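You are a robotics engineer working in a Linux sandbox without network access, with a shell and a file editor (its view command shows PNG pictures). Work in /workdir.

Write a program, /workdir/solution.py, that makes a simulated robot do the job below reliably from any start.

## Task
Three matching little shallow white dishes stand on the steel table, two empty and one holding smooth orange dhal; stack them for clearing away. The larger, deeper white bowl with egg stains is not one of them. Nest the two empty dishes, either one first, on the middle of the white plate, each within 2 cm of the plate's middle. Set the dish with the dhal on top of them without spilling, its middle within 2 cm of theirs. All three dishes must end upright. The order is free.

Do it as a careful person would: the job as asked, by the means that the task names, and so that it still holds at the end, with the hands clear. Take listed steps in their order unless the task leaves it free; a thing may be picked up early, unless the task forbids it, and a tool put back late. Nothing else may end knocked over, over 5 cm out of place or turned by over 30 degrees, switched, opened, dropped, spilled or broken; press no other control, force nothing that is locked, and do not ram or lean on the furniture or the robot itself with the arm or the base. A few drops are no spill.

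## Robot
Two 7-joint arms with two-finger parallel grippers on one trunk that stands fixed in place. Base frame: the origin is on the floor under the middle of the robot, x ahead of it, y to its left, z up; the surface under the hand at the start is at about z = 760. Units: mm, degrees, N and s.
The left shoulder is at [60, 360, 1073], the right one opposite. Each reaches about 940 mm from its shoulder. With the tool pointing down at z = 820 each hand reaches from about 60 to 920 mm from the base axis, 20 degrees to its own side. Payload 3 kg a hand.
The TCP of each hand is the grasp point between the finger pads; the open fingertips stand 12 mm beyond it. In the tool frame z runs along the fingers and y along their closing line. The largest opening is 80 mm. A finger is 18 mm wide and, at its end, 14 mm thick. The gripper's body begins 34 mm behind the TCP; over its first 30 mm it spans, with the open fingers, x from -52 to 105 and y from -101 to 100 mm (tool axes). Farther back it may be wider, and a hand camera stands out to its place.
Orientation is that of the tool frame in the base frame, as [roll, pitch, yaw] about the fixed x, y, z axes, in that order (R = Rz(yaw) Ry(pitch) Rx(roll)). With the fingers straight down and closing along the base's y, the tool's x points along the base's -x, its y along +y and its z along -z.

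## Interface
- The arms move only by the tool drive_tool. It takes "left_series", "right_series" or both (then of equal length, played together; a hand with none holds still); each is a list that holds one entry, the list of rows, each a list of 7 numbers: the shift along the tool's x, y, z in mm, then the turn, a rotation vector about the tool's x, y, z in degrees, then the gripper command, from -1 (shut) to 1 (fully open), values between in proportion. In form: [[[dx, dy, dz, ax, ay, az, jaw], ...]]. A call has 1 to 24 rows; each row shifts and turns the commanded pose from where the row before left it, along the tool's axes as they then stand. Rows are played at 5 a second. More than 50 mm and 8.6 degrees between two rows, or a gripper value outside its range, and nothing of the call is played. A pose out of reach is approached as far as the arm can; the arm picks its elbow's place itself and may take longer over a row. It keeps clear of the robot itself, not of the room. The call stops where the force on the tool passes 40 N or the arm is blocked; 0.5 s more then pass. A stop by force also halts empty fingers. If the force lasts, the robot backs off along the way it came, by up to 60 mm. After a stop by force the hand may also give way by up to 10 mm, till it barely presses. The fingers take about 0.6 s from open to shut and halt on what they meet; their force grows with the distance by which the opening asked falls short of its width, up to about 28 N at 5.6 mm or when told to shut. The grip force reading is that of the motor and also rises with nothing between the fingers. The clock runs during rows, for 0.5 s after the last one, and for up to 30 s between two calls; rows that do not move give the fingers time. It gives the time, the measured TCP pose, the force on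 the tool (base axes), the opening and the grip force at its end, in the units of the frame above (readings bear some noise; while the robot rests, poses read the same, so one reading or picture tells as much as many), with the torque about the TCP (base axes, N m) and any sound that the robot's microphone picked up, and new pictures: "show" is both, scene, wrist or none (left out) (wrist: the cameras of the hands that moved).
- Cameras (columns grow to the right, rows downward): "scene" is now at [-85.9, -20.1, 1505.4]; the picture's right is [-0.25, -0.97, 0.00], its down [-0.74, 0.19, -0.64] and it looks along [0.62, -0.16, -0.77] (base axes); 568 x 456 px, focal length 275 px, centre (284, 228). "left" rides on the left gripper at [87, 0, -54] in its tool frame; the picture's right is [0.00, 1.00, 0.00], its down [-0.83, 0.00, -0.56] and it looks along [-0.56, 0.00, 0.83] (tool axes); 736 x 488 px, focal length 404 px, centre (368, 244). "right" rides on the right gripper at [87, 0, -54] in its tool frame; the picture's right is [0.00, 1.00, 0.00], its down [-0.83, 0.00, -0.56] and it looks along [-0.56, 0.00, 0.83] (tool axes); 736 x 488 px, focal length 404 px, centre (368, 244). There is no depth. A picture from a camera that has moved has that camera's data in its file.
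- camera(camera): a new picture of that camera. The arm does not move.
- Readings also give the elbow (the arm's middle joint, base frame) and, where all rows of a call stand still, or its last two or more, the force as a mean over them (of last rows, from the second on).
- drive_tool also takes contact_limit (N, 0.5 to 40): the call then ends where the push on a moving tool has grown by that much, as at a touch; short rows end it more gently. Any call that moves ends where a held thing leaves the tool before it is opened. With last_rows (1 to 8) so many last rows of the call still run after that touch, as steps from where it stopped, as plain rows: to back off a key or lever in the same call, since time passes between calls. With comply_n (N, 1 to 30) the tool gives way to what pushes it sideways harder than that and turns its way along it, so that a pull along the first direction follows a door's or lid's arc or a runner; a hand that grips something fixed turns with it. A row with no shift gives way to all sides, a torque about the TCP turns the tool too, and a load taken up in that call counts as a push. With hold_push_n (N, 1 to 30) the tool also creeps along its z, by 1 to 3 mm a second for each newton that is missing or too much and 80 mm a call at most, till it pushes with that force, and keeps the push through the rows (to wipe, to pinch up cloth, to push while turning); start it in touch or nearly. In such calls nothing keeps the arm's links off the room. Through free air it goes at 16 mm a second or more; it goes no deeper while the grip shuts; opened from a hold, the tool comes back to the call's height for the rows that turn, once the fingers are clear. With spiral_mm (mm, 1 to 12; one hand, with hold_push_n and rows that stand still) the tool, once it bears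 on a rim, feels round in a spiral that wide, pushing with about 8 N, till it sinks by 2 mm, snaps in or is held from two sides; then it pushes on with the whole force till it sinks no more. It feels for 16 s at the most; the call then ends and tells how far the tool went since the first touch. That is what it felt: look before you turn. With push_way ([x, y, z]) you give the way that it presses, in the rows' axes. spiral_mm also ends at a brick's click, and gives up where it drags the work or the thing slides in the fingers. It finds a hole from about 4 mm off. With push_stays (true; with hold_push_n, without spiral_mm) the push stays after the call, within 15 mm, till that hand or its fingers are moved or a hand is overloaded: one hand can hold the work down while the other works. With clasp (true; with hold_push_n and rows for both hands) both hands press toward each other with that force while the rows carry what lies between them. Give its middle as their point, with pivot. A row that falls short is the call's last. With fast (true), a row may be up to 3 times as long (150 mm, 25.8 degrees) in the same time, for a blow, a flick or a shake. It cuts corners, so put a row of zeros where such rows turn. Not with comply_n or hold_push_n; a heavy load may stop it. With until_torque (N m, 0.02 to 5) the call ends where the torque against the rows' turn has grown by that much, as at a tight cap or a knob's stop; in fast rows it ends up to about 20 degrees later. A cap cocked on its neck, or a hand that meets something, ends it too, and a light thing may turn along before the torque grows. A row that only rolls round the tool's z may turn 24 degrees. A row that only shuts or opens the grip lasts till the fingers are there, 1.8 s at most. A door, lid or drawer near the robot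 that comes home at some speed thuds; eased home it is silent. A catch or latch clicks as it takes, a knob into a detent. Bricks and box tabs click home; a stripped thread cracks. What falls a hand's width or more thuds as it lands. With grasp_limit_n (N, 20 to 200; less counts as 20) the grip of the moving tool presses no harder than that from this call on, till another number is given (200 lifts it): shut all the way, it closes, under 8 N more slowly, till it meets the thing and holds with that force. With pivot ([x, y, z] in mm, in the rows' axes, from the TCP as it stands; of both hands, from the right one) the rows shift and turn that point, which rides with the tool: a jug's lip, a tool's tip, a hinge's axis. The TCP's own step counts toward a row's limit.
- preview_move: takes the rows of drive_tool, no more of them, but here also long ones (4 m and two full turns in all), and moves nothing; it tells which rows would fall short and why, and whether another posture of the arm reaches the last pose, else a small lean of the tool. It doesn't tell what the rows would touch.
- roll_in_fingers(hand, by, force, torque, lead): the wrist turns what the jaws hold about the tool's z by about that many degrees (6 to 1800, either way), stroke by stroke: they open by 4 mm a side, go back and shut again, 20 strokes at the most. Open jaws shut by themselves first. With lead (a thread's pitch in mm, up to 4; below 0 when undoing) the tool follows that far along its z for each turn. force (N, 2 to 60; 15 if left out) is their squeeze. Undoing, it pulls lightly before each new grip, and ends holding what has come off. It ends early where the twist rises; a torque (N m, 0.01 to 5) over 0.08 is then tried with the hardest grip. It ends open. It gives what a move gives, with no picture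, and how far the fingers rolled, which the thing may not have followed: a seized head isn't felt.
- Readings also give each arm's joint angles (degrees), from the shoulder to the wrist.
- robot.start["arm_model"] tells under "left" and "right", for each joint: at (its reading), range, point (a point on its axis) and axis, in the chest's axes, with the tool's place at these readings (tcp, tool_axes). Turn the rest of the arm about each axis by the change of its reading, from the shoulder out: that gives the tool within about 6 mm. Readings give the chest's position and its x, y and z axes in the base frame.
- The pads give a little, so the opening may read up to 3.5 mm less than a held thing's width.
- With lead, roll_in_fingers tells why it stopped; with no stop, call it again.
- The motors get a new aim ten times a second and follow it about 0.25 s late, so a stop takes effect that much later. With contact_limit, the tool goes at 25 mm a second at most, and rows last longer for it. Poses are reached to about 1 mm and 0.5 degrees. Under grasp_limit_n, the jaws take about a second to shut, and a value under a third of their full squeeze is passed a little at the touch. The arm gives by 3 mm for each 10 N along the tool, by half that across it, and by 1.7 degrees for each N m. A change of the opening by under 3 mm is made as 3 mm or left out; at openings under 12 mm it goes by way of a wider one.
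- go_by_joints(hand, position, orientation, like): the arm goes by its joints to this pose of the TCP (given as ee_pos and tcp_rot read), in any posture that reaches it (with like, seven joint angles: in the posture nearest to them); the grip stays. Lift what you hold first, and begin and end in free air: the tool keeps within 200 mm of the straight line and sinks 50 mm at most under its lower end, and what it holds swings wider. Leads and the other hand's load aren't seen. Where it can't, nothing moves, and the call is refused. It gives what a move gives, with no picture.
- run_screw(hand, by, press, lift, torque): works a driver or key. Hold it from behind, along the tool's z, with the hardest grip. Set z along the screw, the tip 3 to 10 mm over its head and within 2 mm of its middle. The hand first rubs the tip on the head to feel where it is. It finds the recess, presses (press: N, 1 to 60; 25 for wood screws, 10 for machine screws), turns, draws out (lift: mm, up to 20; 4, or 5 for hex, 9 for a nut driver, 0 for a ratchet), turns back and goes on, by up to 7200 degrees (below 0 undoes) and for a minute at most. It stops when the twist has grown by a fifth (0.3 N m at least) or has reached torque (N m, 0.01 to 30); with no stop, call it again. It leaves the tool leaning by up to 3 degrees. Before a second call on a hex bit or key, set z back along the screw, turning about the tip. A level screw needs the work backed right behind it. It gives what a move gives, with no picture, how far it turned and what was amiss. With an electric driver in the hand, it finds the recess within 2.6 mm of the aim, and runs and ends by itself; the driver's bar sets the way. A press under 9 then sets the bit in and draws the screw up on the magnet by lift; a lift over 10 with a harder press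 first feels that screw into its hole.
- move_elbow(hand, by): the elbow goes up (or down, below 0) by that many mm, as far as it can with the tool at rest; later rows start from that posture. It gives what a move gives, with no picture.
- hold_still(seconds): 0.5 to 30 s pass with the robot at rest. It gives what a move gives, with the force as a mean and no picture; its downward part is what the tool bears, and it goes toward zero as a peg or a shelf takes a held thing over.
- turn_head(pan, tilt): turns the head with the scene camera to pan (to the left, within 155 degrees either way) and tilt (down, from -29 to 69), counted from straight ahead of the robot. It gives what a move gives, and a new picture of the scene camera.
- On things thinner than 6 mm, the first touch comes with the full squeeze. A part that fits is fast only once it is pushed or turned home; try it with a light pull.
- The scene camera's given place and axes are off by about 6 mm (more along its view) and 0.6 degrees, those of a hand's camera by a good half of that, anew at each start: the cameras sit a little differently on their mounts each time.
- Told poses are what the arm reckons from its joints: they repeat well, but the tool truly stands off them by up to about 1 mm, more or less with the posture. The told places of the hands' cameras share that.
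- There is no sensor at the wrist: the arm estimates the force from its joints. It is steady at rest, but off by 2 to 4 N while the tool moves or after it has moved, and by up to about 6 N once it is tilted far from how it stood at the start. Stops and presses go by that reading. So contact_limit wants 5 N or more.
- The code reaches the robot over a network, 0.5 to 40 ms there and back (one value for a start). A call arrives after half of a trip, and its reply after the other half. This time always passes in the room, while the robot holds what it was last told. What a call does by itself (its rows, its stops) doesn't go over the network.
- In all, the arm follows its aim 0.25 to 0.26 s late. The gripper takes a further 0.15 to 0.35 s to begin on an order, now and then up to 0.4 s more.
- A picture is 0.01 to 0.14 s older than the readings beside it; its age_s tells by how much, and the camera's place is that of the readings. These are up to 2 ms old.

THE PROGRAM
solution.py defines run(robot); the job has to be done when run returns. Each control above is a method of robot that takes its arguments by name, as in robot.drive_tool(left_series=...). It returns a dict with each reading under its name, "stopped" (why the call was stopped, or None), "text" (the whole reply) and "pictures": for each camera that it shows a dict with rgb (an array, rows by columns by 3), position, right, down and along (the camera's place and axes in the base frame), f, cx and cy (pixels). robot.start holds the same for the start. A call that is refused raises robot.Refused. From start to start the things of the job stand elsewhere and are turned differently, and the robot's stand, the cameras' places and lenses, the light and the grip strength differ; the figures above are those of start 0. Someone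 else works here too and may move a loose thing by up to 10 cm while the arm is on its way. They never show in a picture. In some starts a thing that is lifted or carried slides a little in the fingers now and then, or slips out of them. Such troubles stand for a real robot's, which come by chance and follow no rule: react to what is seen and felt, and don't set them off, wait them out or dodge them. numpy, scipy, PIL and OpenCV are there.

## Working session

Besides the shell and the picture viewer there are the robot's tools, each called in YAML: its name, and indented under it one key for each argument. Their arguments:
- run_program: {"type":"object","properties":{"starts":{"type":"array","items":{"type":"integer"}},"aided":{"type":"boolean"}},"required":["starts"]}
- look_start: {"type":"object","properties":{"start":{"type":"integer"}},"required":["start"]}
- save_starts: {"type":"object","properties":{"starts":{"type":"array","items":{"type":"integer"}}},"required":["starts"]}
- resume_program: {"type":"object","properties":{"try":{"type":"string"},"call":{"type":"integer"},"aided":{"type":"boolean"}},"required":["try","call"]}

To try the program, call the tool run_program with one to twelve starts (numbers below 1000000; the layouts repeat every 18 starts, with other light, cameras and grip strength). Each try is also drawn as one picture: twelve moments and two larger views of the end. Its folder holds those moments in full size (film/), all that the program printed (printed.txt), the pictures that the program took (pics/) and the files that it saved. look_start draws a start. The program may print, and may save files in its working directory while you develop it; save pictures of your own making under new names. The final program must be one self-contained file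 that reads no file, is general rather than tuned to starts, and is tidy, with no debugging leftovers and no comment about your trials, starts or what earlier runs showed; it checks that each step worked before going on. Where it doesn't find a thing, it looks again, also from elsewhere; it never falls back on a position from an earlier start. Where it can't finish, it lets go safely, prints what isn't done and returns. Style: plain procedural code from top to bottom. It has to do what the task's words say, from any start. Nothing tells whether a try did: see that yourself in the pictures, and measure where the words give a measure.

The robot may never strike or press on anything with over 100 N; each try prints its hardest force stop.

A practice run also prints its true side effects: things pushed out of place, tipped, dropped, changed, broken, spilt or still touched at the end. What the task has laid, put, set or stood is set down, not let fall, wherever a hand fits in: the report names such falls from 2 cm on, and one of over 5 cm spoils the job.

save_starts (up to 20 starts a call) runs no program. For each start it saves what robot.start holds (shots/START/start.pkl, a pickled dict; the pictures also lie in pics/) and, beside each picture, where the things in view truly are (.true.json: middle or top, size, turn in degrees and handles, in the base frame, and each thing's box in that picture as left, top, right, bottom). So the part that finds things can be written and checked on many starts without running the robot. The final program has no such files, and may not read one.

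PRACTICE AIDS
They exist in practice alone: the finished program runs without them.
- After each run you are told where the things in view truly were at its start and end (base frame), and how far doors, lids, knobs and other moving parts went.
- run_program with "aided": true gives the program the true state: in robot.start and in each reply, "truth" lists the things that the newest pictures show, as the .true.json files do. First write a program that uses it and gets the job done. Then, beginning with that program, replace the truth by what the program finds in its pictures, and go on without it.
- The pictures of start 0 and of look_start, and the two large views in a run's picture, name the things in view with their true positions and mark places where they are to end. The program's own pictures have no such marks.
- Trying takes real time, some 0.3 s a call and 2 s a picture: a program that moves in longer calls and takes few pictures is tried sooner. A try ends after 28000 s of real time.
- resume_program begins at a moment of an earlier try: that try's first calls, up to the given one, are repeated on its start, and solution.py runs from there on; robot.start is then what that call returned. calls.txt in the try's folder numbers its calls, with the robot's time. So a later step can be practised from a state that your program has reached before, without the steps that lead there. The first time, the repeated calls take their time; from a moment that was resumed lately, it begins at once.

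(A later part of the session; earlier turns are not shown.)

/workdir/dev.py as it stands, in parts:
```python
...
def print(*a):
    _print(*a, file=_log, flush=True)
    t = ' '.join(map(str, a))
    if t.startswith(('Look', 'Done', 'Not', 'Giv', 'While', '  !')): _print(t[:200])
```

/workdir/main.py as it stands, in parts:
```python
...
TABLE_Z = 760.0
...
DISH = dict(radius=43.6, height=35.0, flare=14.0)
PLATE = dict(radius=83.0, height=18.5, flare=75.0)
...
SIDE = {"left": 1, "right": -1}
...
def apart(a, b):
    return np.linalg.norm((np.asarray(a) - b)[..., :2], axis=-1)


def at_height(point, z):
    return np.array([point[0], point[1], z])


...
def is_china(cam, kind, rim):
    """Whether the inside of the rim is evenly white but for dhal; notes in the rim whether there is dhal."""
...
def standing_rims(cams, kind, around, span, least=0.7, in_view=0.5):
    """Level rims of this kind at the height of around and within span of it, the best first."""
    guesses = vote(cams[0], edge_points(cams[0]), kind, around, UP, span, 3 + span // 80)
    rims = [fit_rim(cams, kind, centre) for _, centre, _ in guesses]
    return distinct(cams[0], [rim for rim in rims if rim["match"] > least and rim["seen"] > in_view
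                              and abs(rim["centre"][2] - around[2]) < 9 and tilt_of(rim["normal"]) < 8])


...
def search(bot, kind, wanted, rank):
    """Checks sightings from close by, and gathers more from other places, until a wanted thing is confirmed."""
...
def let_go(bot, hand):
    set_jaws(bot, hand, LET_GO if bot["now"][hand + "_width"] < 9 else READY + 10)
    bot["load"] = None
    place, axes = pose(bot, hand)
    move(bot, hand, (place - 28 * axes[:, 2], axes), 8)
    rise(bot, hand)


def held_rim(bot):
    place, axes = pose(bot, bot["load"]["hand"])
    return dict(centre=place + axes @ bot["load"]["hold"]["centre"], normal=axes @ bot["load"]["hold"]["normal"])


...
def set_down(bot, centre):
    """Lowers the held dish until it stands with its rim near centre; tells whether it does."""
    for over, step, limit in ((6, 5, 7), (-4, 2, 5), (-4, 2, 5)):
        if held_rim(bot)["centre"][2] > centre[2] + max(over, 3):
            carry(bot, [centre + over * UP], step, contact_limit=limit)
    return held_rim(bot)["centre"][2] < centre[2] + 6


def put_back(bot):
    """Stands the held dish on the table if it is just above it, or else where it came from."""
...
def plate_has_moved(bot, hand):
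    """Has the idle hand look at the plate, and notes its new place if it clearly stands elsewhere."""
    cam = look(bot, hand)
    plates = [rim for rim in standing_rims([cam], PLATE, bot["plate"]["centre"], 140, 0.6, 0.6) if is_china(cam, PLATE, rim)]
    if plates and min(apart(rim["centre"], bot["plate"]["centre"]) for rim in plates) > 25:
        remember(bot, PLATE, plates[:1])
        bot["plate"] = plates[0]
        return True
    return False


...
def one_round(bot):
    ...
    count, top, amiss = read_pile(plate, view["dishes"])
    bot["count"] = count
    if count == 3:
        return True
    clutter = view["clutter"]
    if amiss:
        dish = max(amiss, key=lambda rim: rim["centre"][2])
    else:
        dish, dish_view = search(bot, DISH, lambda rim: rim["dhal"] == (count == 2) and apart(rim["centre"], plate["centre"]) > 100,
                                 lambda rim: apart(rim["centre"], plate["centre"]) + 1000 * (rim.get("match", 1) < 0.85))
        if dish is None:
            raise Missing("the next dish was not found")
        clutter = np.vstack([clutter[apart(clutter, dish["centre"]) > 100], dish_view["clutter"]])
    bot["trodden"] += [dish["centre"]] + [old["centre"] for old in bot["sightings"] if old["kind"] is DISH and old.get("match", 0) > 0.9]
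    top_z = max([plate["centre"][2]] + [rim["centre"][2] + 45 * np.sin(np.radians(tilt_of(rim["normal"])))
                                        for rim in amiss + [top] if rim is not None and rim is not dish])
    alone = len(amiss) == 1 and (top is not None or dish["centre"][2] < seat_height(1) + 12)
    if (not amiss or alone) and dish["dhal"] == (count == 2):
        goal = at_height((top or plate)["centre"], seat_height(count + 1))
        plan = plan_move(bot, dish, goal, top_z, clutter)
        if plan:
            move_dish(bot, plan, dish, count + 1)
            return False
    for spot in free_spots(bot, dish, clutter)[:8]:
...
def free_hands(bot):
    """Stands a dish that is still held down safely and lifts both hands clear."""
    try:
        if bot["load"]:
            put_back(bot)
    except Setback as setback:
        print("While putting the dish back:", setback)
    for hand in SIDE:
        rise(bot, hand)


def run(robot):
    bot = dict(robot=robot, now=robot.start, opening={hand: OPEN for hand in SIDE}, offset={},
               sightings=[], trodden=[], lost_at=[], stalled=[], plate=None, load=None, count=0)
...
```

```bash
cd /workdir && sed -n 325,662p main.py
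```

```text
    lowest, highest = TABLE_Z + DISH["height"] - 7, seat_height(3) + 18
    edges = edge_points(cams[0])
    normals = [turn(tilt * heading(way)) @ UP
               for tilt, every in ((0, 360), (12, 45), (26, 24)) for way in range(0, 360, every)]
    guesses = []
    for normal in normals:
        spare = 2 * tilt_of(normal)
        for z in np.arange(lowest + 7 - spare, highest + spare, 13):
            guesses += [guess for guess in vote(cams[0], edges, DISH, at_height(around, z), normal, 150, 4)
                        if lowest - 5 < guess[1][2] < highest + 5]
    tried, rims = [], []
    for _, centre, normal in sorted(guesses, key=lambda guess: -guess[0]):
        if len(tried) == 32:
            break
        if sum(np.linalg.norm(centre - other) < 30 for other in tried) >= 4:
            continue
        tried.append(centre)
        rim = fit_rim(cams[:1], DISH, centre, normal, 15, 15)
        if rim["match"] > 0.6:
            rim = fit_rim(cams, DISH, rim["centre"], rim["normal"], 15, 15)
            if (rim["match"] > 0.75 and rim["seen"] > 0.65 and lowest < rim["centre"][2] < highest
                    and apart(rim["centre"], around) < ON_PLATE + 10):
                rims.append(rim)
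    return [rim for rim in distinct(cams[0], rims) if is_china(cams[0], DISH, rim)]


# ---------------------------------------------------------------- moving the arms

def pose(bot, hand):
    rotation = Rotation.from_euler("xyz", bot["now"][hand + "_tcp_rot"], degrees=True)
    return np.array(bot["now"][hand + "_ee_pos"], float), rotation.as_matrix()


def shoulder(hand):
    return np.array([60.0, 360.0 * SIDE[hand], 1073.0])


def stretch(hand, place, axes):
    """The least distance from shoulder to wrist with the tool in this pose."""
    way = place - 207 * axes[:, 2] - shoulder(hand)
    along = way @ axes[:, 2]
    return np.hypot(along, np.linalg.norm(way - along * axes[:, 2]) - 88)


def wrist_turn(hand, place, axes):
    """The tool's yaw, and how far that leaves the last joint from the middle of its range."""
    middle = bearing(place - shoulder(hand)) - 45 * SIDE[hand]
    off = (bearing(-axes[:, 0]) - middle + 180) % 360 - 180
    return middle + off, off


def path(hand, start, goal, step, pivot=np.zeros(3), most_turn=7.0):
    """Poses from start to goal; the pivot (tool frame) goes straight and the wrist turns within its range."""
    yaws = [wrist_turn(hand, *end)[0] for end in (start, goal)]
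    leans = [turn_vector(turn(-yaw * UP) @ axes @ FINGERS_DOWN) for yaw, (_, axes) in zip(yaws, (start, goal))]
    points = [place + axes @ pivot for place, axes in (start, goal)]
    angle = np.hypot(yaws[1] - yaws[0], np.linalg.norm(leans[1] - leans[0]))
    length = np.linalg.norm(points[1] - points[0]) + np.radians(angle) * np.linalg.norm(pivot)
    count = int(np.ceil(max(length / step, angle / most_turn, 1)))
    poses = []
    for t in np.arange(1, count + 1) / count:
        axes = turn(((1 - t) * yaws[0] + t * yaws[1]) * UP) @ turn((1 - t) * leans[0] + t * leans[1]) @ FINGERS_DOWN
        poses.append(((1 - t) * points[0] + t * points[1] - axes @ pivot, axes))
    return poses


def rows_through(bot, hand, poses):
    rows = []
    for (place, axes), (next_place, next_axes) in zip([pose(bot, hand)] + poses, poses):
        row = [*axes.T @ (next_place - place), *turn_vector(axes.T @ next_axes), bot["opening"][hand] / 40 - 1]
        rows.append([float(value) for value in row])
    return rows


def play(bot, hand, poses, **options):
    """Drives the tool through the poses; tells whether it got to the last one unhindered."""
    for first in range(0, len(poses), 24):
        rows = rows_through(bot, hand, poses[first:first + 24])
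        bot["now"] = bot["robot"].drive_tool(**{hand + "_series": [rows]}, **options)
        place, axes = pose(bot, hand)
        goal_place, goal_axes = poses[first + len(rows) - 1]
        if (bot["now"]["stopped"] or np.linalg.norm(place - goal_place) > 6
                or np.linalg.norm(turn_vector(axes.T @ goal_axes)) > 4):
            return False
    return True


def move(bot, hand, goal, step=35.0, pivot=np.zeros(3), **options):
    return play(bot, hand, path(hand, pose(bot, hand), goal, step, pivot), **options)


def set_jaws(bot, hand, opening):
    bot["opening"][hand] = opening
    bot["now"] = bot["robot"].drive_tool(**{hand + "_series": [[[0, 0, 0, 0, 0, 0, opening / 40 - 1]] * 3]})


def rise(bot, hand):
    place, axes = pose(bot, hand)
    if place[2] < TRAVEL_Z - 10:
        move(bot, hand, (at_height(place, TRAVEL_Z), axes), 25)


def travel(bot, hand, goal, opening=OPEN):
    """Takes the empty hand, elbow up, to a pose well above the table; tells whether it got there."""
    rise(bot, hand)
    if bot["opening"][hand] != opening:
        set_jaws(bot, hand, opening)
    place, axes = goal
    angles = Rotation.from_matrix(axes).as_euler("xyz", degrees=True)
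    posture = np.array([-SIDE[hand] * bearing(place - shoulder(hand)), 20, 0, 110, 0, 55,
                        SIDE[hand] * wrist_turn(hand, place, axes)[1] - 45])
    try:
        bot["now"] = bot["robot"].go_by_joints(hand=hand, position=place.tolist(), orientation=angles.tolist(),
                                               like=posture.tolist())
    except bot["robot"].Refused:
        return move(bot, hand, goal)
    return np.linalg.norm(pose(bot, hand)[0] - place) < 6


def aim(eye, target):
    """The pose of the tool whose camera looks from eye at target."""
    lean = np.degrees(np.arctan2(apart(target, eye), eye[2] - target[2])) - CAMERA_LEAN
    axes = turn(bearing(target - eye) * UP) @ turn([0, -lean, 0]) @ FINGERS_DOWN
    return eye - axes @ CAMERA_IN_TOOL, axes


def park(bot, hand):
    """Draws the hand back to its own side, from where it watches the plate."""
    eye = shoulder(hand) + [230, 150 * SIDE[hand], 20]
    target = bot["plate"]["centre"] if bot["plate"] else at_height(eye + [300, 0, 0], TABLE_Z)
    goal = aim(eye, target + unit(at_height(target - eye, 0)) * min(0, 650 - apart(target, eye)))
    if np.linalg.norm(pose(bot, hand)[0] - goal[0]) > 25:
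        travel(bot, hand, goal)


# ---------------------------------------------------------------- looking

def look(bot, hand):
    pic = bot["robot"].camera(camera=hand)["pictures"][hand]
    return prepare(pic, bot["offset"][hand], *pose(bot, hand), bot["now"][hand + "_width"])


def nearer_hand(point):
    return min(SIDE, key=lambda hand: apart(point, shoulder(hand)))


def remember(bot, kind, rims):
    for rim in rims:
        bot["sightings"] = [old for old in bot["sightings"]
                            if old["kind"] is not kind or apart(old["centre"], rim["centre"]) > 45]
        bot["sightings"].append(dict(rim, kind=kind))


def note_sightings(bot, cam):
    """Remembers what may be a dish or the plate in a wide view."""
    for kind, least in ((PLATE, 0.55), (DISH, 0.72)):
        around = at_height(cam["position"] + 400 * cam["along"], TABLE_Z + kind["height"])
        remember(bot, kind, [rim for rim in standing_rims([cam], kind, around, 600, least)
                             if apart(rim["centre"], shoulder(nearer_hand(rim["centre"]))) < 980
                             and is_china(cam, kind, rim)])


def look_widely(bot, hand, distance, angle):
    way = heading(angle * SIDE[hand])
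    eye = at_height(shoulder(hand) + max(distance - 240, 200) * way, 1120)
    park(bot, OTHER[hand])
    travel(bot, hand, aim(eye, at_height(shoulder(hand) + distance * way, TABLE_Z)))
    note_sightings(bot, look(bot, hand))


def look_closely(bot, point, sweep=0.0):
    """Looks at a place from two sides; gives the plates and dishes there and the edges of everything else."""
    hand = nearer_hand(point)
    park(bot, OTHER[hand])
    distance = apart(point, shoulder(hand))
    back = -max(125, distance - 660) * unit(at_height(point - shoulder(hand), 0))
    cams = []
    for angle in (sweep - 17, sweep + 17):
        travel(bot, hand, aim(at_height(point + turn(angle * UP) @ back, 1040), at_height(point, TABLE_Z + 25)))
        cams.append(look(bot, hand))
    dishes = dishes_near(cams, point)
    for cam in cams:
        for dish in dishes:
            hide(cam, shell(DISH, dish, 3))
    plates = [rim for rim in standing_rims(cams, PLATE, at_height(point, TABLE_Z + PLATE["height"]), 260, 0.6, 0.4)
              if is_china(cams[0], PLATE, rim)]
    bot["sightings"] = [old for old in bot["sightings"]
                        if apart(old["centre"], point) > (ON_PLATE if old["kind"] is DISH else 70)]
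    remember(bot, DISH, dishes)
    remember(bot, PLATE, plates)
    for cam in cams:
        for old in bot["sightings"]:
            hide(cam, shell(old["kind"], old, 7))
    clutter = np.vstack([clutter_in(cam) for cam in cams])
    clutter = np.unique(np.round(clutter[apart(clutter, point) < 350] / 5) * 5, axis=0)
    return dict(point=point, plates=plates, dishes=dishes, clutter=clutter)


def search(bot, kind, wanted, rank):
    """Checks sightings from close by, and gathers more from other places, until a wanted thing is confirmed."""
    views = [(hand, distance, angle)
             for distance, angle in ((600, -22), (780, -18), (400, -20), (600, 20), (760, 40), (400, 35), (620, 70))
             for hand in SIDE]
    checked = []
    while True:
        fresh = [old for old in bot["sightings"] if old["kind"] is kind and wanted(old)
                 and sum(apart(old["centre"], point) < 40 for point in checked) < 2]
        if fresh:
            point = min(fresh, key=rank)["centre"]
            again = any(apart(point, other) < 40 for other in checked)
            checked.append(point)
            view = look_closely(bot, point, 30.0 * again)
            found = [rim for rim in view["plates" if kind is PLATE else "dishes"]
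                     if wanted(rim) and apart(rim["centre"], point) < 45]
            if found:
                return min(found, key=lambda rim: apart(rim["centre"], point)), view
        elif kind is DISH and bot["lost_at"]:
            look_closely(bot, bot["lost_at"].pop())
        elif views:
            look_widely(bot, *views.pop(0))
        else:
            return None, None


# ---------------------------------------------------------------- planning

def pinch_pose(dish, angle, facing, lean):
    """The tool astride the dish's wall on the side at this angle; facing (1 or -1) picks the camera's side."""
    out = levelling(dish["normal"]).T @ heading(angle)
    z = -np.cos(np.radians(lean)) * dish["normal"] - np.sin(np.radians(lean)) * out
    x = facing * np.cross(out, -dish["normal"])
    place = dish["centre"] + LIP * dish["normal"] + DISH["radius"] * out + (GRIP_DEPTH - FINGERTIP) * z
    return place, np.c_[x, np.cross(z, x), z]


def hold_of(dish, place, axes):
    """The rim as it lies in the tool's frame."""
    return dict(centre=axes.T @ (dish["centre"] - place), normal=axes.T @ dish["normal"])


def carrying_pose(hold, centre, yaw):
    """The pose of the tool that holds the dish level with its rim's middle at centre."""
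    axes = levelling(FINGERS_DOWN @ hold["normal"]) @ FINGERS_DOWN
    axes = turn((yaw - bearing(-axes[:, 0])) * UP) @ axes
    return centre - axes @ hold["centre"], axes


def pose_cost(hand, place, axes, solid, clutter):
    """How awkward a pose is: for the arm, and for what stands around. Infinite where it can't be taken."""
    length, twist = stretch(hand, place, axes), abs(wrist_turn(hand, place, axes)[1])
    if length > LONGEST_ARM or twist > 150:
        return np.inf

    def in_hand(points, lowest):
        x, y, z = ((points - place) @ axes).T
        fingers = (np.abs(x) < 14) & (np.abs(y) < READY / 2 + 19) & (z < FINGERTIP + 3)
        body = (x > -57) & (x < 110) & (np.abs(y) < 106) & (z < lowest)
        return fingers, body

    if np.any(in_hand(solid, -30)) or place[2] - 34 * axes[2, 2] - 101 * abs(axes[2, 1]) < TABLE_Z + 8:
        return np.inf
    at_fingers = in_hand(clutter + 30 * UP, -30)[0].sum()
    under_body = in_hand(clutter + 100 * UP, -30)[1].sum()
    return ((max(length - 640, 0) / 30) ** 2 + (max(430 - length, 0) / 40) ** 2 + (max(twist - 90, 0) / 30) ** 2
            + min(at_fingers / 2, 6) + np.sqrt(under_body) / 3)


def way_there(dish, goal, plate, top_z, obstacles):
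    """The legs of the way of the rim's middle: up, low over the table, and in one arc onto the plate."""
    start = dish["centre"]
    over_z = max(top_z + LIP + PASS_OVER + DISH["height"], goal[2] + HOVER)
    if apart(start, plate["centre"]) < ON_PLATE:
        over_z = max(over_z, start[2] + NEST_STEP + 8)
        return [[at_height(start, over_z)], [at_height(goal, over_z), goal + HOVER * UP]]
    to_plate = apart(goal, plate["centre"]) < ON_PLATE
    away = unit(at_height(start - goal, 0))
    last_low = goal + away * min(apart(start, goal), BESIDE_PLATE * to_plate)
    along = np.clip((obstacles - start) @ -away, 0, apart(start, last_low) + 20)
    in_way = (apart(obstacles, start - along[:, None] * away) < 47) & (apart(obstacles, start) > 50)
    low_z = max(TABLE_Z + DISH["height"] + (HIGH_CARRY if in_way.sum() > 10 else LOW_CARRY), start[2] + 12)
    legs = [[at_height(start, low_z)], [at_height(last_low, low_z)]]
    if to_plate:
        legs.append([at_height(goal + away * BESIDE_PILE, over_z), at_height(goal, over_z), goal + HOVER * UP])
    return legs


def options_for(dish, legs, solid, clutter):
    """Ways to pinch the dish and to turn it on its way."""
    options = []
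    for hand, facing in product(SIDE, (1, -1)):
        for more_lean in (0, 8, 15):
            lean = DISH["flare"] + more_lean
            hold = hold_of(dish, *pinch_pose(dish, 0, facing, DISH["flare"]))
            ends = []
            for yaw in range(0, 360, 15):
                poses = [carrying_pose(hold, leg[-1], yaw) for leg in legs[1:]]
                ends.append((yaw, wrist_turn(hand, *poses[-1])[0],
                             np.mean([pose_cost(hand, *end, solid, clutter) for end in poses])))
            for angle in range(0, 360, 15):
                pinch = pinch_pose(dish, angle, facing, lean)
                first = wrist_turn(hand, *pinch)[0]
                cost, yaw = min((cost + ((last - first) / 50) ** 2, yaw) for yaw, last, cost in ends)
                cost += 1.6 * more_lean + pose_cost(hand, *pinch, solid, clutter)
                if cost < np.inf:
                    options.append(dict(hand=hand, angle=angle, facing=facing, lean=lean, yaw=yaw, hold=hold, cost=cost))
    return options


def can_follow(bot, hand, poses):
    """Asks the robot whether the arm can go through these poses from where it is."""
    way = []
    for start, goal in zip([pose(bot, hand)] + poses, poses):
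        way += path(hand, start, goal, 200, most_turn=30)
    reply = bot["robot"].preview_move(**{hand + "_series": [rows_through(bot, hand, way[:24])]})
    return "would fall short" not in reply["text"]


def plan_move(bot, dish, goal, top_z, clutter):
    """Chooses the hand, its hold and the way to goal, and brings that hand above the dish; None if neither can."""
    plate = bot["plate"]
    others = [old for old in bot["sightings"] if old["kind"] is DISH and apart(old["centre"], dish["centre"]) > 20]
    solid = np.vstack([shell(PLATE, plate)] + [shell(DISH, other) for other in others])
    obstacles = np.vstack([clutter, solid[apart(solid, goal) > 100]])
    legs = way_there(dish, goal, plate, top_z, obstacles)
    options = options_for(dish, legs, solid, clutter)
    options.sort(key=lambda option: option["cost"] + 6 * bot["stalled"].count((option["hand"], option["facing"])))
    refused = []
    for option in options:
        hand = option["hand"]
        if refused.count((hand, option["facing"])) == 4:
            continue
        place, axes = pinch = pinch_pose(dish, option["angle"], option["facing"], option["lean"])
        poses = [pinch, (place + (legs[0][0][2] - dish["centre"][2]) * UP, axes)]
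        poses += [carrying_pose(option["hold"], centre, option["yaw"]) for centre in sum(legs[1:], [])]
        swing = path(hand, poses[1], poses[2], 30, option["hold"]["centre"], 15)
        if any(pose_cost(hand, *step, solid, clutter) == np.inf for step in swing):
            continue
        park(bot, OTHER[hand])
```

```bash
cd /workdir && cp main.py main_v2.py && python3 - <<'EOF'
s = open('main.py').read()
def rep(a, b):
    global s
    assert s.count(a) == 1, (s.count(a), a)
    s = s.replace(a, b)
rep('''                    options.append(dict(hand=hand, angle=angle, facing=facing, lean=lean, yaw=yaw, hold=hold, cost=cost))
''', '''                    options.append(dict(hand=hand, angle=angle, facing=facing, lean=lean, yaw=yaw, hold=hold,
                                        cost=cost))
''')
rep('''    plates = [rim for rim in standing_rims([cam], PLATE, bot["plate"]["centre"], 140, 0.6, 0.6) if is_china(cam, PLATE, rim)]
''', '''    plates = [rim for rim in standing_rims([cam], PLATE, bot["plate"]["centre"], 140, 0.6, 0.6)
              if is_china(cam, PLATE, rim)]
''')
rep('''        dish, dish_view = search(bot, DISH, lambda rim: rim["dhal"] == (count == 2) and apart(rim["centre"], plate["centre"]) > 100,
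                                 lambda rim: apart(rim["centre"], plate["centre"]) + 1000 * (rim.get("match", 1) < 0.85))
''', '''        dish, dish_view = search(
            bot, DISH, lambda rim: rim["dhal"] == (count == 2) and apart(rim["centre"], plate["centre"]) > 100,
            lambda rim: apart(rim["centre"], plate["centre"]) + 1000 * (rim.get("match", 1) < 0.85))
''')
rep('''    bot["trodden"] += [dish["centre"]] + [old["centre"] for old in bot["sightings"] if old["kind"] is DISH and old.get("match", 0) > 0.9]
''', '''    bot["trodden"] += [dish["centre"]] + [old["centre"] for old in bot["sightings"]
                                          if old["kind"] is DISH and old.get("match", 0) > 0.9]
''')
rep('''    try:
        if bot["load"]:
            put_back(bot)
    except Setback as setback:
        print("While putting the dish back:", setback)
    for hand in SIDE:
''', '''    try:
        if bot["load"]:
            put_back(bot)
    except (Setback, bot["robot"].Refused) as setback:
        print("While putting the dish back:", setback)
    if bot["load"]:
        set_down(bot, at_height(held_rim(bot)["centre"], TABLE_Z + DISH["height"]))
        let_go(bot, bot["load"]["hand"])
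    for hand in SIDE:
''')
open('main.py', 'w').write(s)
EOF
awk 'length>120{print FILENAME": "FNR": "length}' main.py
```

```text
(no output)
```

```bash
cd /workdir && cat main.py dev.py > solution.py && python3 -c "import ast;ast.parse(open('solution.py').read())"
```

```text
(no output)
```

run_program:
  starts: [100,101,102,103,104,105,106,107,108,109,110,111]

```text
start 100: the program ran to its end; ended at 214 s after 141 calls; force stops 0; side effects: none; picture: runs/018_start100/film.png
truly, at the start (base frame, mm): dhal dish middle [815.0, 158.0, 778.0], turned -153.0 degrees; used plate middle [695.0, -33.0, 770.0], turned 1.0 degrees; dhal dish middle [492.0, 43.0, 778.0], turned -79.0 degrees; dhal dish middle [491.0, -184.0, 778.0], turned -10.0 degrees; oil brush middle [700.0, -345.0, 766.0], turned -78.0 degrees; dough crumb middle [620.0, 315.0, 761.0], turned -90.0 degrees; egg middle [454.0, 512.0, 856.0], turned 1.0 degrees; steel oil dish middle [840.0, -340.0, 784.0], turned -90.0 degrees; egg middle [549.0, 481.0, 785.0], turned 173.0 degrees; steel tongs middle [845.0, -126.0, 775.0], turned -93.0 degrees; egg middle [512.0, 544.0, 820.0], turned 135.0 degrees; egg middle [529.0, 523.0, 785.0], turned 149.0 degrees; egg middle [577.0, 519.0, 786.0], turned -135.0 degrees; egg middle [484.0, 571.0, 840.0], turned -20.0 degrees; egg middle [628.0, 510.0, 785.0], turned 119.0 degrees; steel basin middle [554.0, 561.0, 822.0], turned -90.0 degrees
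truly, at the end (base frame, mm): dhal dish middle [694.0, -26.0, 804.0], turned -154.0 degrees; used plate middle [695.0, -33.0, 770.0], turned 1.0 degrees; dhal dish middle [692.0, -27.0, 784.0], turned -85.0 degrees; dhal dish middle [696.0, -24.0, 824.0], turned 5.0 degrees; egg middle [454.0, 512.0, 856.0], turned 1.0 degrees; egg middle [484.0, 571.0, 840.0], turned -20.0 degrees; egg middle [449.0, 590.0, 823.0], turned -55.0 degrees; egg middle [512.0, 544.0, 820.0], turned 135.0 degrees; egg middle [472.0, 633.0, 826.0], turned 90.0 degrees; egg middle [515.0, 609.0, 820.0], turned -18.0 degrees; steel basin middle [554.0, 561.0, 822.0], turned -90.0 degrees; steel turner middle [500.0, -600.0, 770.0], turned -90.0 degrees; egg middle [509.0, 659.0, 827.0], turned 163.0 degrees; egg middle [577.0, 519.0, 786.0], turned -135.0 degrees; egg middle [553.0, 564.0, 786.0], turned 80.0 degrees; egg middle [561.0, 629.0, 822.0], turned 93.0 degrees
Looking again: the dish slid in the fingers
Done: the three dishes are stacked on the plate, the dhal on top.

start 101: the program ran to its end; ended at 187 s after 133 calls; force stops 0; side effects: none; picture: runs/018_start101/film.png
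truly, at the start (base frame, mm): dhal dish middle [696.0, 73.0, 778.0], turned -164.0 degrees; used plate middle [751.0, -101.0, 770.0], turned -178.0 degrees; dhal dish middle [515.0, 2.0, 778.0], turned 9.0 degrees; dhal dish middle [513.0, -389.0, 778.0], turned -143.0 degrees; egg middle [504.0, 462.0, 856.0], turned 1.0 degrees; dough crumb middle [670.0, 265.0, 761.0], turned -90.0 degrees; egg middle [562.0, 494.0, 820.0], turned 135.0 degrees; egg middle [533.0, 521.0, 840.0], turned -20.0 degrees; egg middle [579.0, 473.0, 785.0], turned 149.0 degrees; egg middle [627.0, 469.0, 786.0], turned -135.0 degrees; steel basin middle [603.0, 511.0, 822.0], turned -90.0 degrees; oil brush middle [750.0, -395.0, 766.0], turned -78.0 degrees; egg middle [678.0, 460.0, 785.0], turned 119.0 degrees; egg middle [603.0, 514.0, 786.0], turned 80.0 degrees; steel turner middle [550.0, -650.0, 770.0], turned -90.0 degrees; egg middle [658.0, 501.0, 785.0], turned 64.0 degrees
truly, at the end (base frame, mm): dhal dish middle [752.0, -102.0, 784.0], turned -163.0 degrees; used plate middle [751.0, -101.0, 770.0], turned -178.0 degrees; dhal dish middle [751.0, -104.0, 804.0], turned 40.0 degrees; dhal dish middle [751.0, -104.0, 824.0], turned 126.0 degrees; egg middle [504.0, 462.0, 856.0], turned 1.0 degrees; egg middle [533.0, 521.0, 840.0], turned -20.0 degrees; egg middle [562.0, 494.0, 820.0], turned 135.0 degrees; egg middle [522.0, 583.0, 826.0], turned 90.0 degrees; egg middle [565.0, 559.0, 820.0], turned -18.0 degrees; egg middle [558.0, 609.0, 827.0], turned 163.0 degrees; egg middle [579.0, 473.0, 785.0], turned 149.0 degrees; steel basin middle [603.0, 511.0, 822.0], turned -90.0 degrees; egg middle [599.0, 431.0, 785.0], turned 173.0 degrees; steel turner middle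 [550.0, -650.0, 770.0], turned -90.0 degrees; egg middle [610.0, 579.0, 822.0], turned 93.0 degrees; egg middle [603.0, 514.0, 786.0], turned 80.0 degrees
Looking again: the dish slid in the fingers
Done: the three dishes are stacked on the plate, the dhal on top.

start 102: the program ran to its end; ended at 631 s after 398 calls; force stops 0; side effects: spilled 13 ml or g; something was spilt; picture: runs/018_start102/film.png
truly, at the start (base frame, mm): dhal dish middle [884.0, 187.0, 778.0], turned -93.0 degrees; used plate middle [780.0, 0.0, 770.0], turned -90.0 degrees; dhal dish middle [587.0, 98.0, 778.0], turned -155.0 degrees; dhal dish middle [584.0, -310.0, 778.0], turned 65.0 degrees; steel turner middle [600.0, -550.0, 770.0], turned -90.0 degrees; oil brush middle [800.0, -295.0, 766.0], turned -78.0 degrees; egg middle [554.0, 562.0, 856.0], turned 1.0 degrees; dough crumb middle [720.0, 365.0, 761.0], turned -90.0 degrees; egg middle [613.0, 594.0, 820.0], turned 135.0 degrees; egg middle [584.0, 620.0, 840.0], turned -20.0 degrees
truly, at the end (base frame, mm): dhal dish middle [782.0, 1.0, 784.0], turned -103.0 degrees; used plate middle [781.0, -1.0, 770.0], turned -89.0 degrees; dhal dish middle [781.0, 3.0, 804.0], turned 163.0 degrees; dhal dish middle [781.0, 2.0, 824.0], turned 54.0 degrees; egg middle [554.0, 562.0, 856.0], turned 1.0 degrees; egg middle [584.0, 620.0, 840.0], turned -20.0 degrees; egg middle [613.0, 594.0, 820.0], turned 135.0 degrees; steel turner middle [600.0, -550.0, 770.0], turned -90.0 degrees; egg middle [615.0, 659.0, 820.0], turned -18.0 degrees; steel basin middle [654.0, 611.0, 822.0], turned -90.0 degrees
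truly, parts that move: kitchen scale tare button slides from 0 (shut) to 2 (open) mm: -0 at the start, -0 to -0 on the way, -0 at the end
  !play left [737.7  44.7 851.9] goal [758.9  32.9 837.3] stopped in row 5 (left hand): the held thing left the tool; the commanded pose is now the measured one [26.5, 46.3, -3.2, 84.6, 14.7, 41.0, -1
Looking again: the dish slipped out of the fingers
Looking again: the dish is no longer where it was
Looking again: the dish is no longer where it was
Looking again: the dish is no longer where it was
Looking again: the dish is no longer where it was
Looking again: the dish is no longer where it was
Looking again: the dish is no longer where it was
Looking again: the dish is no longer where it was
Looking again: the dish is no longer where it was
Looking again: the dish is no longer where it was
Looking again: the dish is no longer where it was
Looking again: the dish is no longer where it was
  !play right [620.4 114.6 825.6] goal [620.3 114.  809.3] stopped in row 7 (right hand): the held thing left the tool; the commanded pose is now the measured one [46.5, 45.9, -6.0, 91.6, -14.2, 30.9,
Looking again: the dish slipped out of the fingers
Looking again: the dish is no longer where it was
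Looking again: the dish is no longer where it was
Giving up: the next dish was not found
Not done: 0 of the three dishes were seen standing as they should on the plate.

start 103: the program ran to its end; ended at 203 s after 137 calls; force stops 0; side effects: none; picture: runs/018_start103/film.png
truly, at the start (base frame, mm): dhal dish middle [861.0, 60.0, 778.0], turned 101.0 degrees; used plate middle [730.0, -100.0, 770.0], turned -90.0 degrees; dhal dish middle [515.0, -63.0, 778.0], turned 89.0 degrees; dhal dish middle [545.0, -348.0, 778.0], turned -81.0 degrees; oil brush middle [750.0, -395.0, 766.0], turned -78.0 degrees; dough crumb middle [670.0, 265.0, 761.0], turned -90.0 degrees; dough crumb middle [691.0, 264.0, 761.0], turned -90.0 degrees; fried crumb middle [745.0, 321.0, 761.0], turned -90.0 degrees; steel turner middle [550.0, -650.0, 770.0], turned -90.0 degrees; steel oil dish middle [890.0, -390.0, 784.0], turned -90.0 degrees; egg middle [504.0, 462.0, 856.0], turned 1.0 degrees; fork middle [840.0, -530.0, 771.0], turned -2.0 degrees; square steel pan middle [840.0, 376.0, 810.0], turned -124.0 degrees; steel tongs middle [895.0, -176.0, 775.0], turned -93.0 degrees; blue paper slip middle [786.0, 385.0, 760.0], its own corners [[779.0, 415.0, 760.0], [768.0, 359.0, 760.0], [793.0, 355.0, 760.0], [804.0, 411.0, 760.0]], 100% lying open; egg middle [678.0, 460.0, 785.0], turned 119.0 degrees
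truly, at the end (base frame, mm): dhal dish middle [729.0, -98.0, 784.0], turned 88.0 degrees; used plate middle [730.0, -100.0, 770.0], turned -90.0 degrees; dhal dish middle [729.0, -100.0, 804.0], turned 101.0 degrees; dhal dish middle [730.0, -100.0, 824.0], turned -141.0 degrees; egg middle [504.0, 462.0, 856.0], turned 1.0 degrees; egg middle [534.0, 521.0, 840.0], turned -20.0 degrees; egg middle [562.0, 494.0, 820.0], turned 135.0 degrees; egg middle [522.0, 583.0, 826.0], turned 90.0 degrees; egg middle [565.0, 559.0, 820.0], turned -18.0 degrees; egg middle [559.0, 609.0, 827.0], turned 163.0 degrees; egg middle [579.0, 473.0, 785.0], turned 149.0 degrees; steel basin middle [604.0, 511.0, 822.0], turned -90.0 degrees; egg middle [599.0, 431.0, 785.0], turned 173.0 degrees; steel turner middle [550.0, -650.0, 770.0], turned -90.0 degrees; egg middle [611.0, 579.0, 822.0], turned 93.0 degrees; egg middle [603.0, 514.0, 786.0], turned 80.0 degrees
Looking again: the dish slid in the fingers
Done: the three dishes are stacked on the plate, the dhal on top.

start 104: the program ran to its end; ended at 147 s after 103 calls; force stops 0; side effects: none; picture: runs/018_start104/film.png
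truly, at the start (base frame, mm): dhal dish middle [830.0, 224.0, 778.0], turned 125.0 degrees; used plate middle [671.0, -26.0, 770.0], turned -179.0 degrees; dhal dish middle [479.0, 125.0, 778.0], turned -142.0 degrees; dhal dish middle [500.0, -59.0, 778.0], turned 62.0 degrees; egg middle [454.0, 562.0, 856.0], turned 1.0 degrees; egg middle [474.0, 543.0, 820.0], turned -7.0 degrees; dough crumb middle [620.0, 365.0, 761.0], turned -90.0 degrees; egg middle [549.0, 531.0, 785.0], turned 173.0 degrees; dough crumb middle [641.0, 364.0, 761.0], turned -90.0 degrees; egg middle [591.0, 519.0, 785.0], turned 87.0 degrees; egg middle [513.0, 594.0, 820.0], turned 135.0 degrees; egg middle [529.0, 573.0, 785.0], turned 149.0 degrees; egg middle [484.0, 621.0, 840.0], turned -20.0 degrees; egg middle [577.0, 569.0, 786.0], turned -135.0 degrees; steel basin middle [554.0, 611.0, 822.0], turned -90.0 degrees; egg middle [628.0, 560.0, 785.0], turned 119.0 degrees
truly, at the end (base frame, mm): dhal dish middle [672.0, -26.0, 804.0], turned 126.0 degrees; used plate middle [671.0, -26.0, 770.0], turned -179.0 degrees; dhal dish middle [672.0, -27.0, 784.0], turned -139.0 degrees; dhal dish middle [674.0, -27.0, 824.0], turned 31.0 degrees; egg middle [454.0, 562.0, 856.0], turned 1.0 degrees; egg middle [484.0, 621.0, 840.0], turned -20.0 degrees; egg middle [449.0, 640.0, 823.0], turned -55.0 degrees; egg middle [513.0, 594.0, 820.0], turned 135.0 degrees; steel turner middle [500.0, -550.0, 770.0], turned -90.0 degrees; egg middle [472.0, 683.0, 826.0], turned 90.0 degrees; steel basin middle [554.0, 611.0, 822.0], turned -90.0 degrees; egg middle [515.0, 659.0, 820.0], turned -18.0 degrees; egg middle [577.0, 569.0, 786.0], turned -135.0 degrees; egg middle [553.0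, 614.0, 786.0], turned 80.0 degrees; egg middle [509.0, 709.0, 827.0], turned 163.0 degrees; dough crumb middle [620.0, 365.0, 761.0], turned -90.0 degrees
Done: the three dishes are stacked on the plate, the dhal on top.

start 105: the program ran to its end; ended at 151 s after 105 calls; force stops 0; side effects: none; picture: runs/018_start105/film.png
truly, at the start (base frame, mm): dhal dish middle [844.0, 174.0, 778.0], turned -105.0 degrees; used plate middle [730.0, 0.0, 770.0], turned -90.0 degrees; dhal dish middle [567.0, 85.0, 778.0], turned 135.0 degrees; dhal dish middle [513.0, -222.0, 778.0], turned -31.0 degrees; dough crumb middle [670.0, 365.0, 761.0], turned -90.0 degrees; oil brush middle [750.0, -295.0, 766.0], turned -78.0 degrees; egg middle [504.0, 562.0, 856.0], turned 1.0 degrees; egg middle [562.0, 594.0, 820.0], turned 135.0 degrees; steel turner middle [550.0, -550.0, 770.0], turned -90.0 degrees; steel oil dish middle [890.0, -290.0, 784.0], turned -90.0 degrees; egg middle [533.0, 621.0, 840.0], turned -20.0 degrees; egg middle [627.0, 569.0, 786.0], turned -135.0 degrees; steel tongs middle [895.0, -76.0, 775.0], turned -93.0 degrees; egg middle [678.0, 560.0, 785.0], turned 119.0 degrees; steel basin middle [603.0, 611.0, 822.0], turned -90.0 degrees; egg middle [658.0, 601.0, 785.0], turned 64.0 degrees
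truly, at the end (base frame, mm): dhal dish middle [729.0, 1.0, 804.0], turned -105.0 degrees; used plate middle [730.0, 0.0, 770.0], turned -90.0 degrees; dhal dish middle [730.0, 1.0, 784.0], turned 119.0 degrees; dhal dish middle [730.0, -1.0, 824.0], turned -16.0 degrees; egg middle [504.0, 562.0, 856.0], turned 1.0 degrees; egg middle [533.0, 621.0, 840.0], turned -20.0 degrees; egg middle [562.0, 594.0, 820.0], turned 135.0 degrees; steel turner middle [550.0, -550.0, 770.0], turned -90.0 degrees; steel basin middle [603.0, 611.0, 822.0], turned -90.0 degrees; egg middle [627.0, 569.0, 786.0], turned -135.0 degrees; egg middle [610.0, 679.0, 822.0], turned 93.0 degrees
Done: the three dishes are stacked on the plate, the dhal on top.

start 106: the program ran to its end; ended at 161 s after 105 calls; force stops 0; side effects: none; picture: runs/018_start106/film.png
truly, at the start (base frame, mm): dhal dish middle [831.0, 185.0, 778.0], turned -51.0 degrees; used plate middle [800.0, -61.0, 770.0], turned 12.0 degrees; dhal dish middle [570.0, 47.0, 778.0], turned 104.0 degrees; dhal dish middle [597.0, -179.0, 778.0], turned 82.0 degrees; egg middle [554.0, 562.0, 856.0], turned 1.0 degrees; egg middle [574.0, 543.0, 820.0], turned -7.0 degrees; oil brush middle [800.0, -295.0, 766.0], turned -78.0 degrees; dough crumb middle [720.0, 365.0, 761.0], turned -90.0 degrees; egg middle [649.0, 531.0, 785.0], turned 173.0 degrees; egg middle [691.0, 519.0, 785.0], turned 87.0 degrees; egg middle [613.0, 594.0, 820.0], turned 135.0 degrees; egg middle [584.0, 620.0, 840.0], turned -20.0 degrees; egg middle [629.0, 572.0, 785.0], turned 149.0 degrees; egg middle [677.0, 569.0, 786.0], turned -135.0 degrees; steel basin middle [654.0, 611.0, 822.0], turned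 -90.0 degrees; egg middle [728.0, 560.0, 785.0], turned 119.0 degrees
truly, at the end (base frame, mm): dhal dish middle [799.0, -60.0, 784.0], turned -50.0 degrees; used plate middle [800.0, -61.0, 770.0], turned 12.0 degrees; dhal dish middle [800.0, -60.0, 804.0], turned 148.0 degrees; dhal dish middle [799.0, -60.0, 824.0], turned 65.0 degrees; egg middle [554.0, 562.0, 856.0], turned 1.0 degrees; egg middle [584.0, 620.0, 840.0], turned -20.0 degrees; steel turner middle [600.0, -550.0, 770.0], turned -90.0 degrees; egg middle [613.0, 594.0, 820.0], turned 135.0 degrees; egg middle [649.0, 531.0, 785.0], turned 173.0 degrees; egg middle [615.0, 659.0, 820.0], turned -18.0 degrees; steel basin middle [654.0, 611.0, 822.0], turned -90.0 degrees
Done: the three dishes are stacked on the plate, the dhal on top.

start 107: the program ran to its end; ended at 141 s after 101 calls; force stops 0; side effects: none; picture: runs/018_start107/film.png
truly, at the start (base frame, mm): dhal dish middle [847.0, 58.0, 778.0], turned -109.0 degrees; used plate middle [780.0, -100.0, 770.0], turned -90.0 degrees; dhal dish middle [553.0, -35.0, 778.0], turned -35.0 degrees; dhal dish middle [611.0, -200.0, 778.0], turned -73.0 degrees; egg middle [554.0, 462.0, 856.0], turned 1.0 degrees; egg middle [574.0, 443.0, 820.0], turned -7.0 degrees; dough crumb middle [720.0, 265.0, 761.0], turned -90.0 degrees; egg middle [649.0, 431.0, 785.0], turned 173.0 degrees; egg middle [584.0, 520.0, 840.0], turned -20.0 degrees; egg middle [612.0, 494.0, 820.0], turned 135.0 degrees; egg middle [691.0, 419.0, 785.0], turned 87.0 degrees; egg middle [629.0, 472.0, 785.0], turned 149.0 degrees; egg middle [677.0, 469.0, 786.0], turned -135.0 degrees; steel basin middle [654.0, 511.0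, 822.0], turned -90.0 degrees; egg middle [728.0, 460.0, 785.0], turned 119.0 degrees; egg middle [615.0, 559.0, 820.0], turned -18.0 degrees
truly, at the end (base frame, mm): dhal dish middle [782.0, -100.0, 784.0], turned -108.0 degrees; used plate middle [780.0, -100.0, 770.0], turned -90.0 degrees; dhal dish middle [782.0, -99.0, 804.0], turned -64.0 degrees; dhal dish middle [782.0, -99.0, 824.0], turned -86.0 degrees; egg middle [554.0, 462.0, 856.0], turned 1.0 degrees; egg middle [584.0, 520.0, 840.0], turned -20.0 degrees; egg middle [572.0, 583.0, 826.0], turned 90.0 degrees; egg middle [612.0, 494.0, 820.0], turned 135.0 degrees; egg middle [615.0, 559.0, 820.0], turned -18.0 degrees; egg middle [609.0, 609.0, 827.0], turned 163.0 degrees; steel basin middle [654.0, 511.0, 822.0], turned -90.0 degrees; egg middle [649.0, 431.0, 785.0], turned 173.0 degrees; steel turner middle [600.0, -650.0, 770.0], turned -90.0 degrees; egg middle [661.0, 579.0, 822.0], turned 93.0 degrees; egg middle [653.0, 514.0, 786.0], turned 80.0 degrees; egg middle [660.0, 620.0, 838.0], turned -32.0 degrees
Done: the three dishes are stacked on the plate, the dhal on top.

start 108: the program ran to its end; ended at 149 s after 103 calls; force stops 0; side effects: none; picture: runs/018_start108/film.png
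truly, at the start (base frame, mm): dhal dish middle [843.0, 167.0, 778.0], turned -19.0 degrees; used plate middle [720.0, 0.0, 770.0], turned -91.0 degrees; dhal dish middle [542.0, 96.0, 778.0], turned 122.0 degrees; dhal dish middle [644.0, -267.0, 778.0], turned 105.0 degrees; egg middle [504.0, 512.0, 856.0], turned 1.0 degrees; egg middle [524.0, 493.0, 820.0], turned -7.0 degrees; egg middle [552.0, 481.0, 785.0], turned -166.0 degrees; egg middle [599.0, 481.0, 785.0], turned 173.0 degrees; egg middle [641.0, 469.0, 785.0], turned 87.0 degrees; dough crumb middle [670.0, 315.0, 761.0], turned -90.0 degrees; egg middle [562.0, 544.0, 820.0], turned 135.0 degrees; egg middle [500.0, 538.0, 817.0], turned 36.0 degrees; egg middle [534.0, 571.0, 840.0], turned -20.0 degrees; egg middle [579.0, 523.0, 785.0], turned 149.0 degrees; egg middle [532.0, 528.0, 785.0], turned 104.0 degrees; oil brush middle [750.0, -345.0, 766.0], turned -78.0 degrees
truly, at the end (base frame, mm): dhal dish middle [722.0, 1.0, 804.0], turned -19.0 degrees; used plate middle [720.0, 0.0, 770.0], turned -91.0 degrees; dhal dish middle [721.0, 0.0, 784.0], turned 136.0 degrees; dhal dish middle [723.0, 1.0, 824.0], turned 107.0 degrees; egg middle [504.0, 512.0, 856.0], turned 1.0 degrees; egg middle [524.0, 493.0, 820.0], turned -7.0 degrees; egg middle [534.0, 571.0, 840.0], turned -20.0 degrees; egg middle [562.0, 544.0, 820.0], turned 135.0 degrees; egg middle [522.0, 633.0, 826.0], turned 90.0 degrees; egg middle [599.0, 481.0, 785.0], turned 173.0 degrees; steel basin middle [604.0, 561.0, 822.0], turned -90.0 degrees; steel turner middle [550.0, -600.0, 770.0], turned -90.0 degrees; egg middle [559.0, 659.0, 827.0], turned 163.0 degrees; egg middle [627.0, 519.0, 786.0], turned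 -135.0 degrees; egg middle [641.0, 469.0, 785.0], turned 87.0 degrees; egg middle [611.0, 629.0, 822.0], turned 93.0 degrees
Done: the three dishes are stacked on the plate, the dhal on top.

start 109: the program ran to its end; ended at 159 s after 105 calls; force stops 0; side effects: none; picture: runs/018_start109/film.png
truly, at the start (base frame, mm): dhal dish middle [821.0, 146.0, 778.0], turned 166.0 degrees; used plate middle [762.0, -96.0, 770.0], turned 85.0 degrees; dhal dish middle [518.0, 105.0, 778.0], turned -8.0 degrees; dhal dish middle [510.0, -129.0, 778.0], turned -7.0 degrees; egg middle [504.0, 512.0, 856.0], turned 1.0 degrees; egg middle [524.0, 493.0, 820.0], turned -7.0 degrees; dough crumb middle [670.0, 315.0, 761.0], turned -90.0 degrees; egg middle [599.0, 481.0, 785.0], turned 173.0 degrees; egg middle [641.0, 469.0, 785.0], turned 87.0 degrees; egg middle [562.0, 544.0, 820.0], turned 135.0 degrees; egg middle [533.0, 571.0, 840.0], turned -20.0 degrees; egg middle [579.0, 523.0, 785.0], turned 149.0 degrees; egg middle [627.0, 519.0, 786.0], turned -135.0 degrees; steel basin middle [603.0, 561.0, 822.0], turned -90.0 degrees; oil brush middle [750.0, -345.0, 766.0], turned -78.0 degrees; egg middle [678.0, 510.0, 785.0], turned 119.0 degrees
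truly, at the end (base frame, mm): dhal dish middle [763.0, -95.0, 784.0], turned 164.0 degrees; used plate middle [762.0, -96.0, 770.0], turned 85.0 degrees; dhal dish middle [764.0, -96.0, 804.0], turned -21.0 degrees; dhal dish middle [764.0, -97.0, 824.0], turned 25.0 degrees; egg middle [504.0, 512.0, 856.0], turned 1.0 degrees; egg middle [533.0, 571.0, 840.0], turned -20.0 degrees; egg middle [562.0, 544.0, 820.0], turned 135.0 degrees; egg middle [522.0, 633.0, 826.0], turned 90.0 degrees; steel turner middle [550.0, -600.0, 770.0], turned -90.0 degrees; egg middle [565.0, 609.0, 820.0], turned -18.0 degrees; steel basin middle [603.0, 561.0, 822.0], turned -90.0 degrees; egg middle [558.0, 659.0, 827.0], turned 163.0 degrees; egg middle [603.0, 564.0, 786.0], turned 80.0 degrees; egg middle [627.0, 519.0, 786.0], turned -135.0 degrees; egg middle [610.0, 629.0, 822.0], turned 93.0 degrees; egg middle [610.0, 670.0, 838.0], turned -32.0 degrees
Done: the three dishes are stacked on the plate, the dhal on top.

start 110: the program ran to its end; ended at 201 s after 127 calls; force stops 0; side effects: none; picture: runs/018_start110/film.png
truly, at the start (base frame, mm): dhal dish middle [693.0, 218.0, 778.0], turned -153.0 degrees; used plate middle [599.0, -12.0, 770.0], turned 176.0 degrees; dhal dish middle [351.0, 190.0, 778.0], turned -177.0 degrees; dhal dish middle [439.0, -216.0, 778.0], turned -106.0 degrees; dough crumb middle [520.0, 365.0, 761.0], turned -90.0 degrees; dough crumb middle [541.0, 364.0, 761.0], turned -90.0 degrees; steel oil dish middle [740.0, -290.0, 784.0], turned -90.0 degrees; fried crumb middle [595.0, 421.0, 761.0], turned -90.0 degrees; oil brush middle [600.0, -295.0, 766.0], turned -78.0 degrees; steel tongs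 middle [745.0, -76.0, 775.0], turned -93.0 degrees; egg middle [354.0, 562.0, 856.0], turned 1.0 degrees; egg middle [449.0, 531.0, 785.0], turned 173.0 degrees; square steel pan middle [690.0, 476.0, 810.0], turned -124.0 degrees; egg middle [528.0, 560.0, 785.0], turned 119.0 degrees; blue paper slip middle [636.0, 485.0, 760.0], its own corners [[629.0, 515.0, 760.0], [618.0, 459.0, 760.0], [643.0, 455.0, 760.0], [654.0, 511.0, 760.0]], 100% lying open; egg middle [477.0, 569.0, 786.0], turned -135.0 degrees
truly, at the end (base frame, mm): dhal dish middle [599.0, -10.0, 784.0], turned -153.0 degrees; used plate middle [599.0, -12.0, 770.0], turned 176.0 degrees; dhal dish middle [600.0, -11.0, 804.0], turned 154.0 degrees; dhal dish middle [600.0, -9.0, 824.0], turned -76.0 degrees; egg middle [354.0, 562.0, 856.0], turned 1.0 degrees; egg middle [384.0, 621.0, 840.0], turned -20.0 degrees; egg middle [413.0, 594.0, 820.0], turned 135.0 degrees; steel turner middle [400.0, -550.0, 770.0], turned -90.0 degrees; egg middle [349.0, 640.0, 823.0], turned -55.0 degrees; steel basin middle [454.0, 611.0, 822.0], turned -90.0 degrees; egg middle [477.0, 569.0, 786.0], turned -135.0 degrees; egg middle [415.0, 659.0, 820.0], turned -18.0 degrees; egg middle [372.0, 683.0, 826.0], turned 90.0 degrees; egg middle [453.0, 614.0, 786.0], turned 80.0 degrees; egg middle [528.0, 560.0, 785.0], turned 119.0 degrees; egg middle [461.0, 679.0, 822.0], turned 93.0 degrees
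Done: the three dishes are stacked on the plate, the dhal on top.

start 111: the program ran to its end; ended at 211 s after 146 calls; force stops 0; side effects: none; picture: runs/018_start111/film.png
truly, at the start (base frame, mm): dhal dish middle [750.0, 100.0, 778.0], turned -90.0 degrees; used plate middle [726.0, -54.0, 770.0], turned -82.0 degrees; dhal dish middle [515.0, -15.0, 778.0], turned 45.0 degrees; dhal dish middle [533.0, -284.0, 778.0], turned 48.0 degrees; dough crumb middle [670.0, 265.0, 761.0], turned -90.0 degrees; dough crumb middle [691.0, 264.0, 761.0], turned -90.0 degrees; fried crumb middle [745.0, 321.0, 761.0], turned -90.0 degrees; egg middle [504.0, 462.0, 856.0], turned 1.0 degrees; oil brush middle [750.0, -395.0, 766.0], turned -78.0 degrees; egg middle [562.0, 494.0, 820.0], turned 135.0 degrees; egg middle [627.0, 469.0, 786.0], turned -135.0 degrees; egg middle [678.0, 460.0, 785.0], turned 119.0 degrees; blue paper slip middle [786.0, 385.0, 760.0], its own corners [[779.0, 415.0, 760.0], [768.0, 359.0, 760.0], [793.0, 355.0, 760.0], [804.0, 411.0, 760.0]], 100% lying open; egg middle [533.0, 521.0, 840.0], turned -20.0 degrees; steel basin middle [603.0, 511.0, 822.0], turned -90.0 degrees; square steel pan middle [840.0, 376.0, 810.0], turned -124.0 degrees
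truly, at the end (base frame, mm): dhal dish middle [725.0, -52.0, 784.0], turned -87.0 degrees; used plate middle [726.0, -54.0, 770.0], turned -82.0 degrees; dhal dish middle [725.0, -52.0, 804.0], turned 53.0 degrees; dhal dish middle [725.0, -50.0, 824.0], turned 63.0 degrees; egg middle [504.0, 462.0, 856.0], turned 1.0 degrees; egg middle [533.0, 521.0, 840.0], turned -20.0 degrees; egg middle [562.0, 494.0, 820.0], turned 135.0 degrees; egg middle [522.0, 583.0, 826.0], turned 90.0 degrees; egg middle [565.0, 559.0, 820.0], turned -18.0 degrees; egg middle [558.0, 609.0, 827.0], turned 163.0 degrees; steel basin middle [603.0, 511.0, 822.0], turned -90.0 degrees; egg middle [610.0, 579.0, 822.0], turned 93.0 degrees; egg middle [603.0, 514.0, 786.0], turned 80.0 degrees; steel turner middle [550.0, -650.0, 770.0], turned -90.0 degrees; egg middle [610.0, 620.0, 838.0], turned -32.0 degrees; egg middle [627.0, 469.0, 786.0], turned -135.0 degrees
Looking again: the dish slid in the fingers
Done: the three dishes are stacked on the plate, the dhal on top.
```

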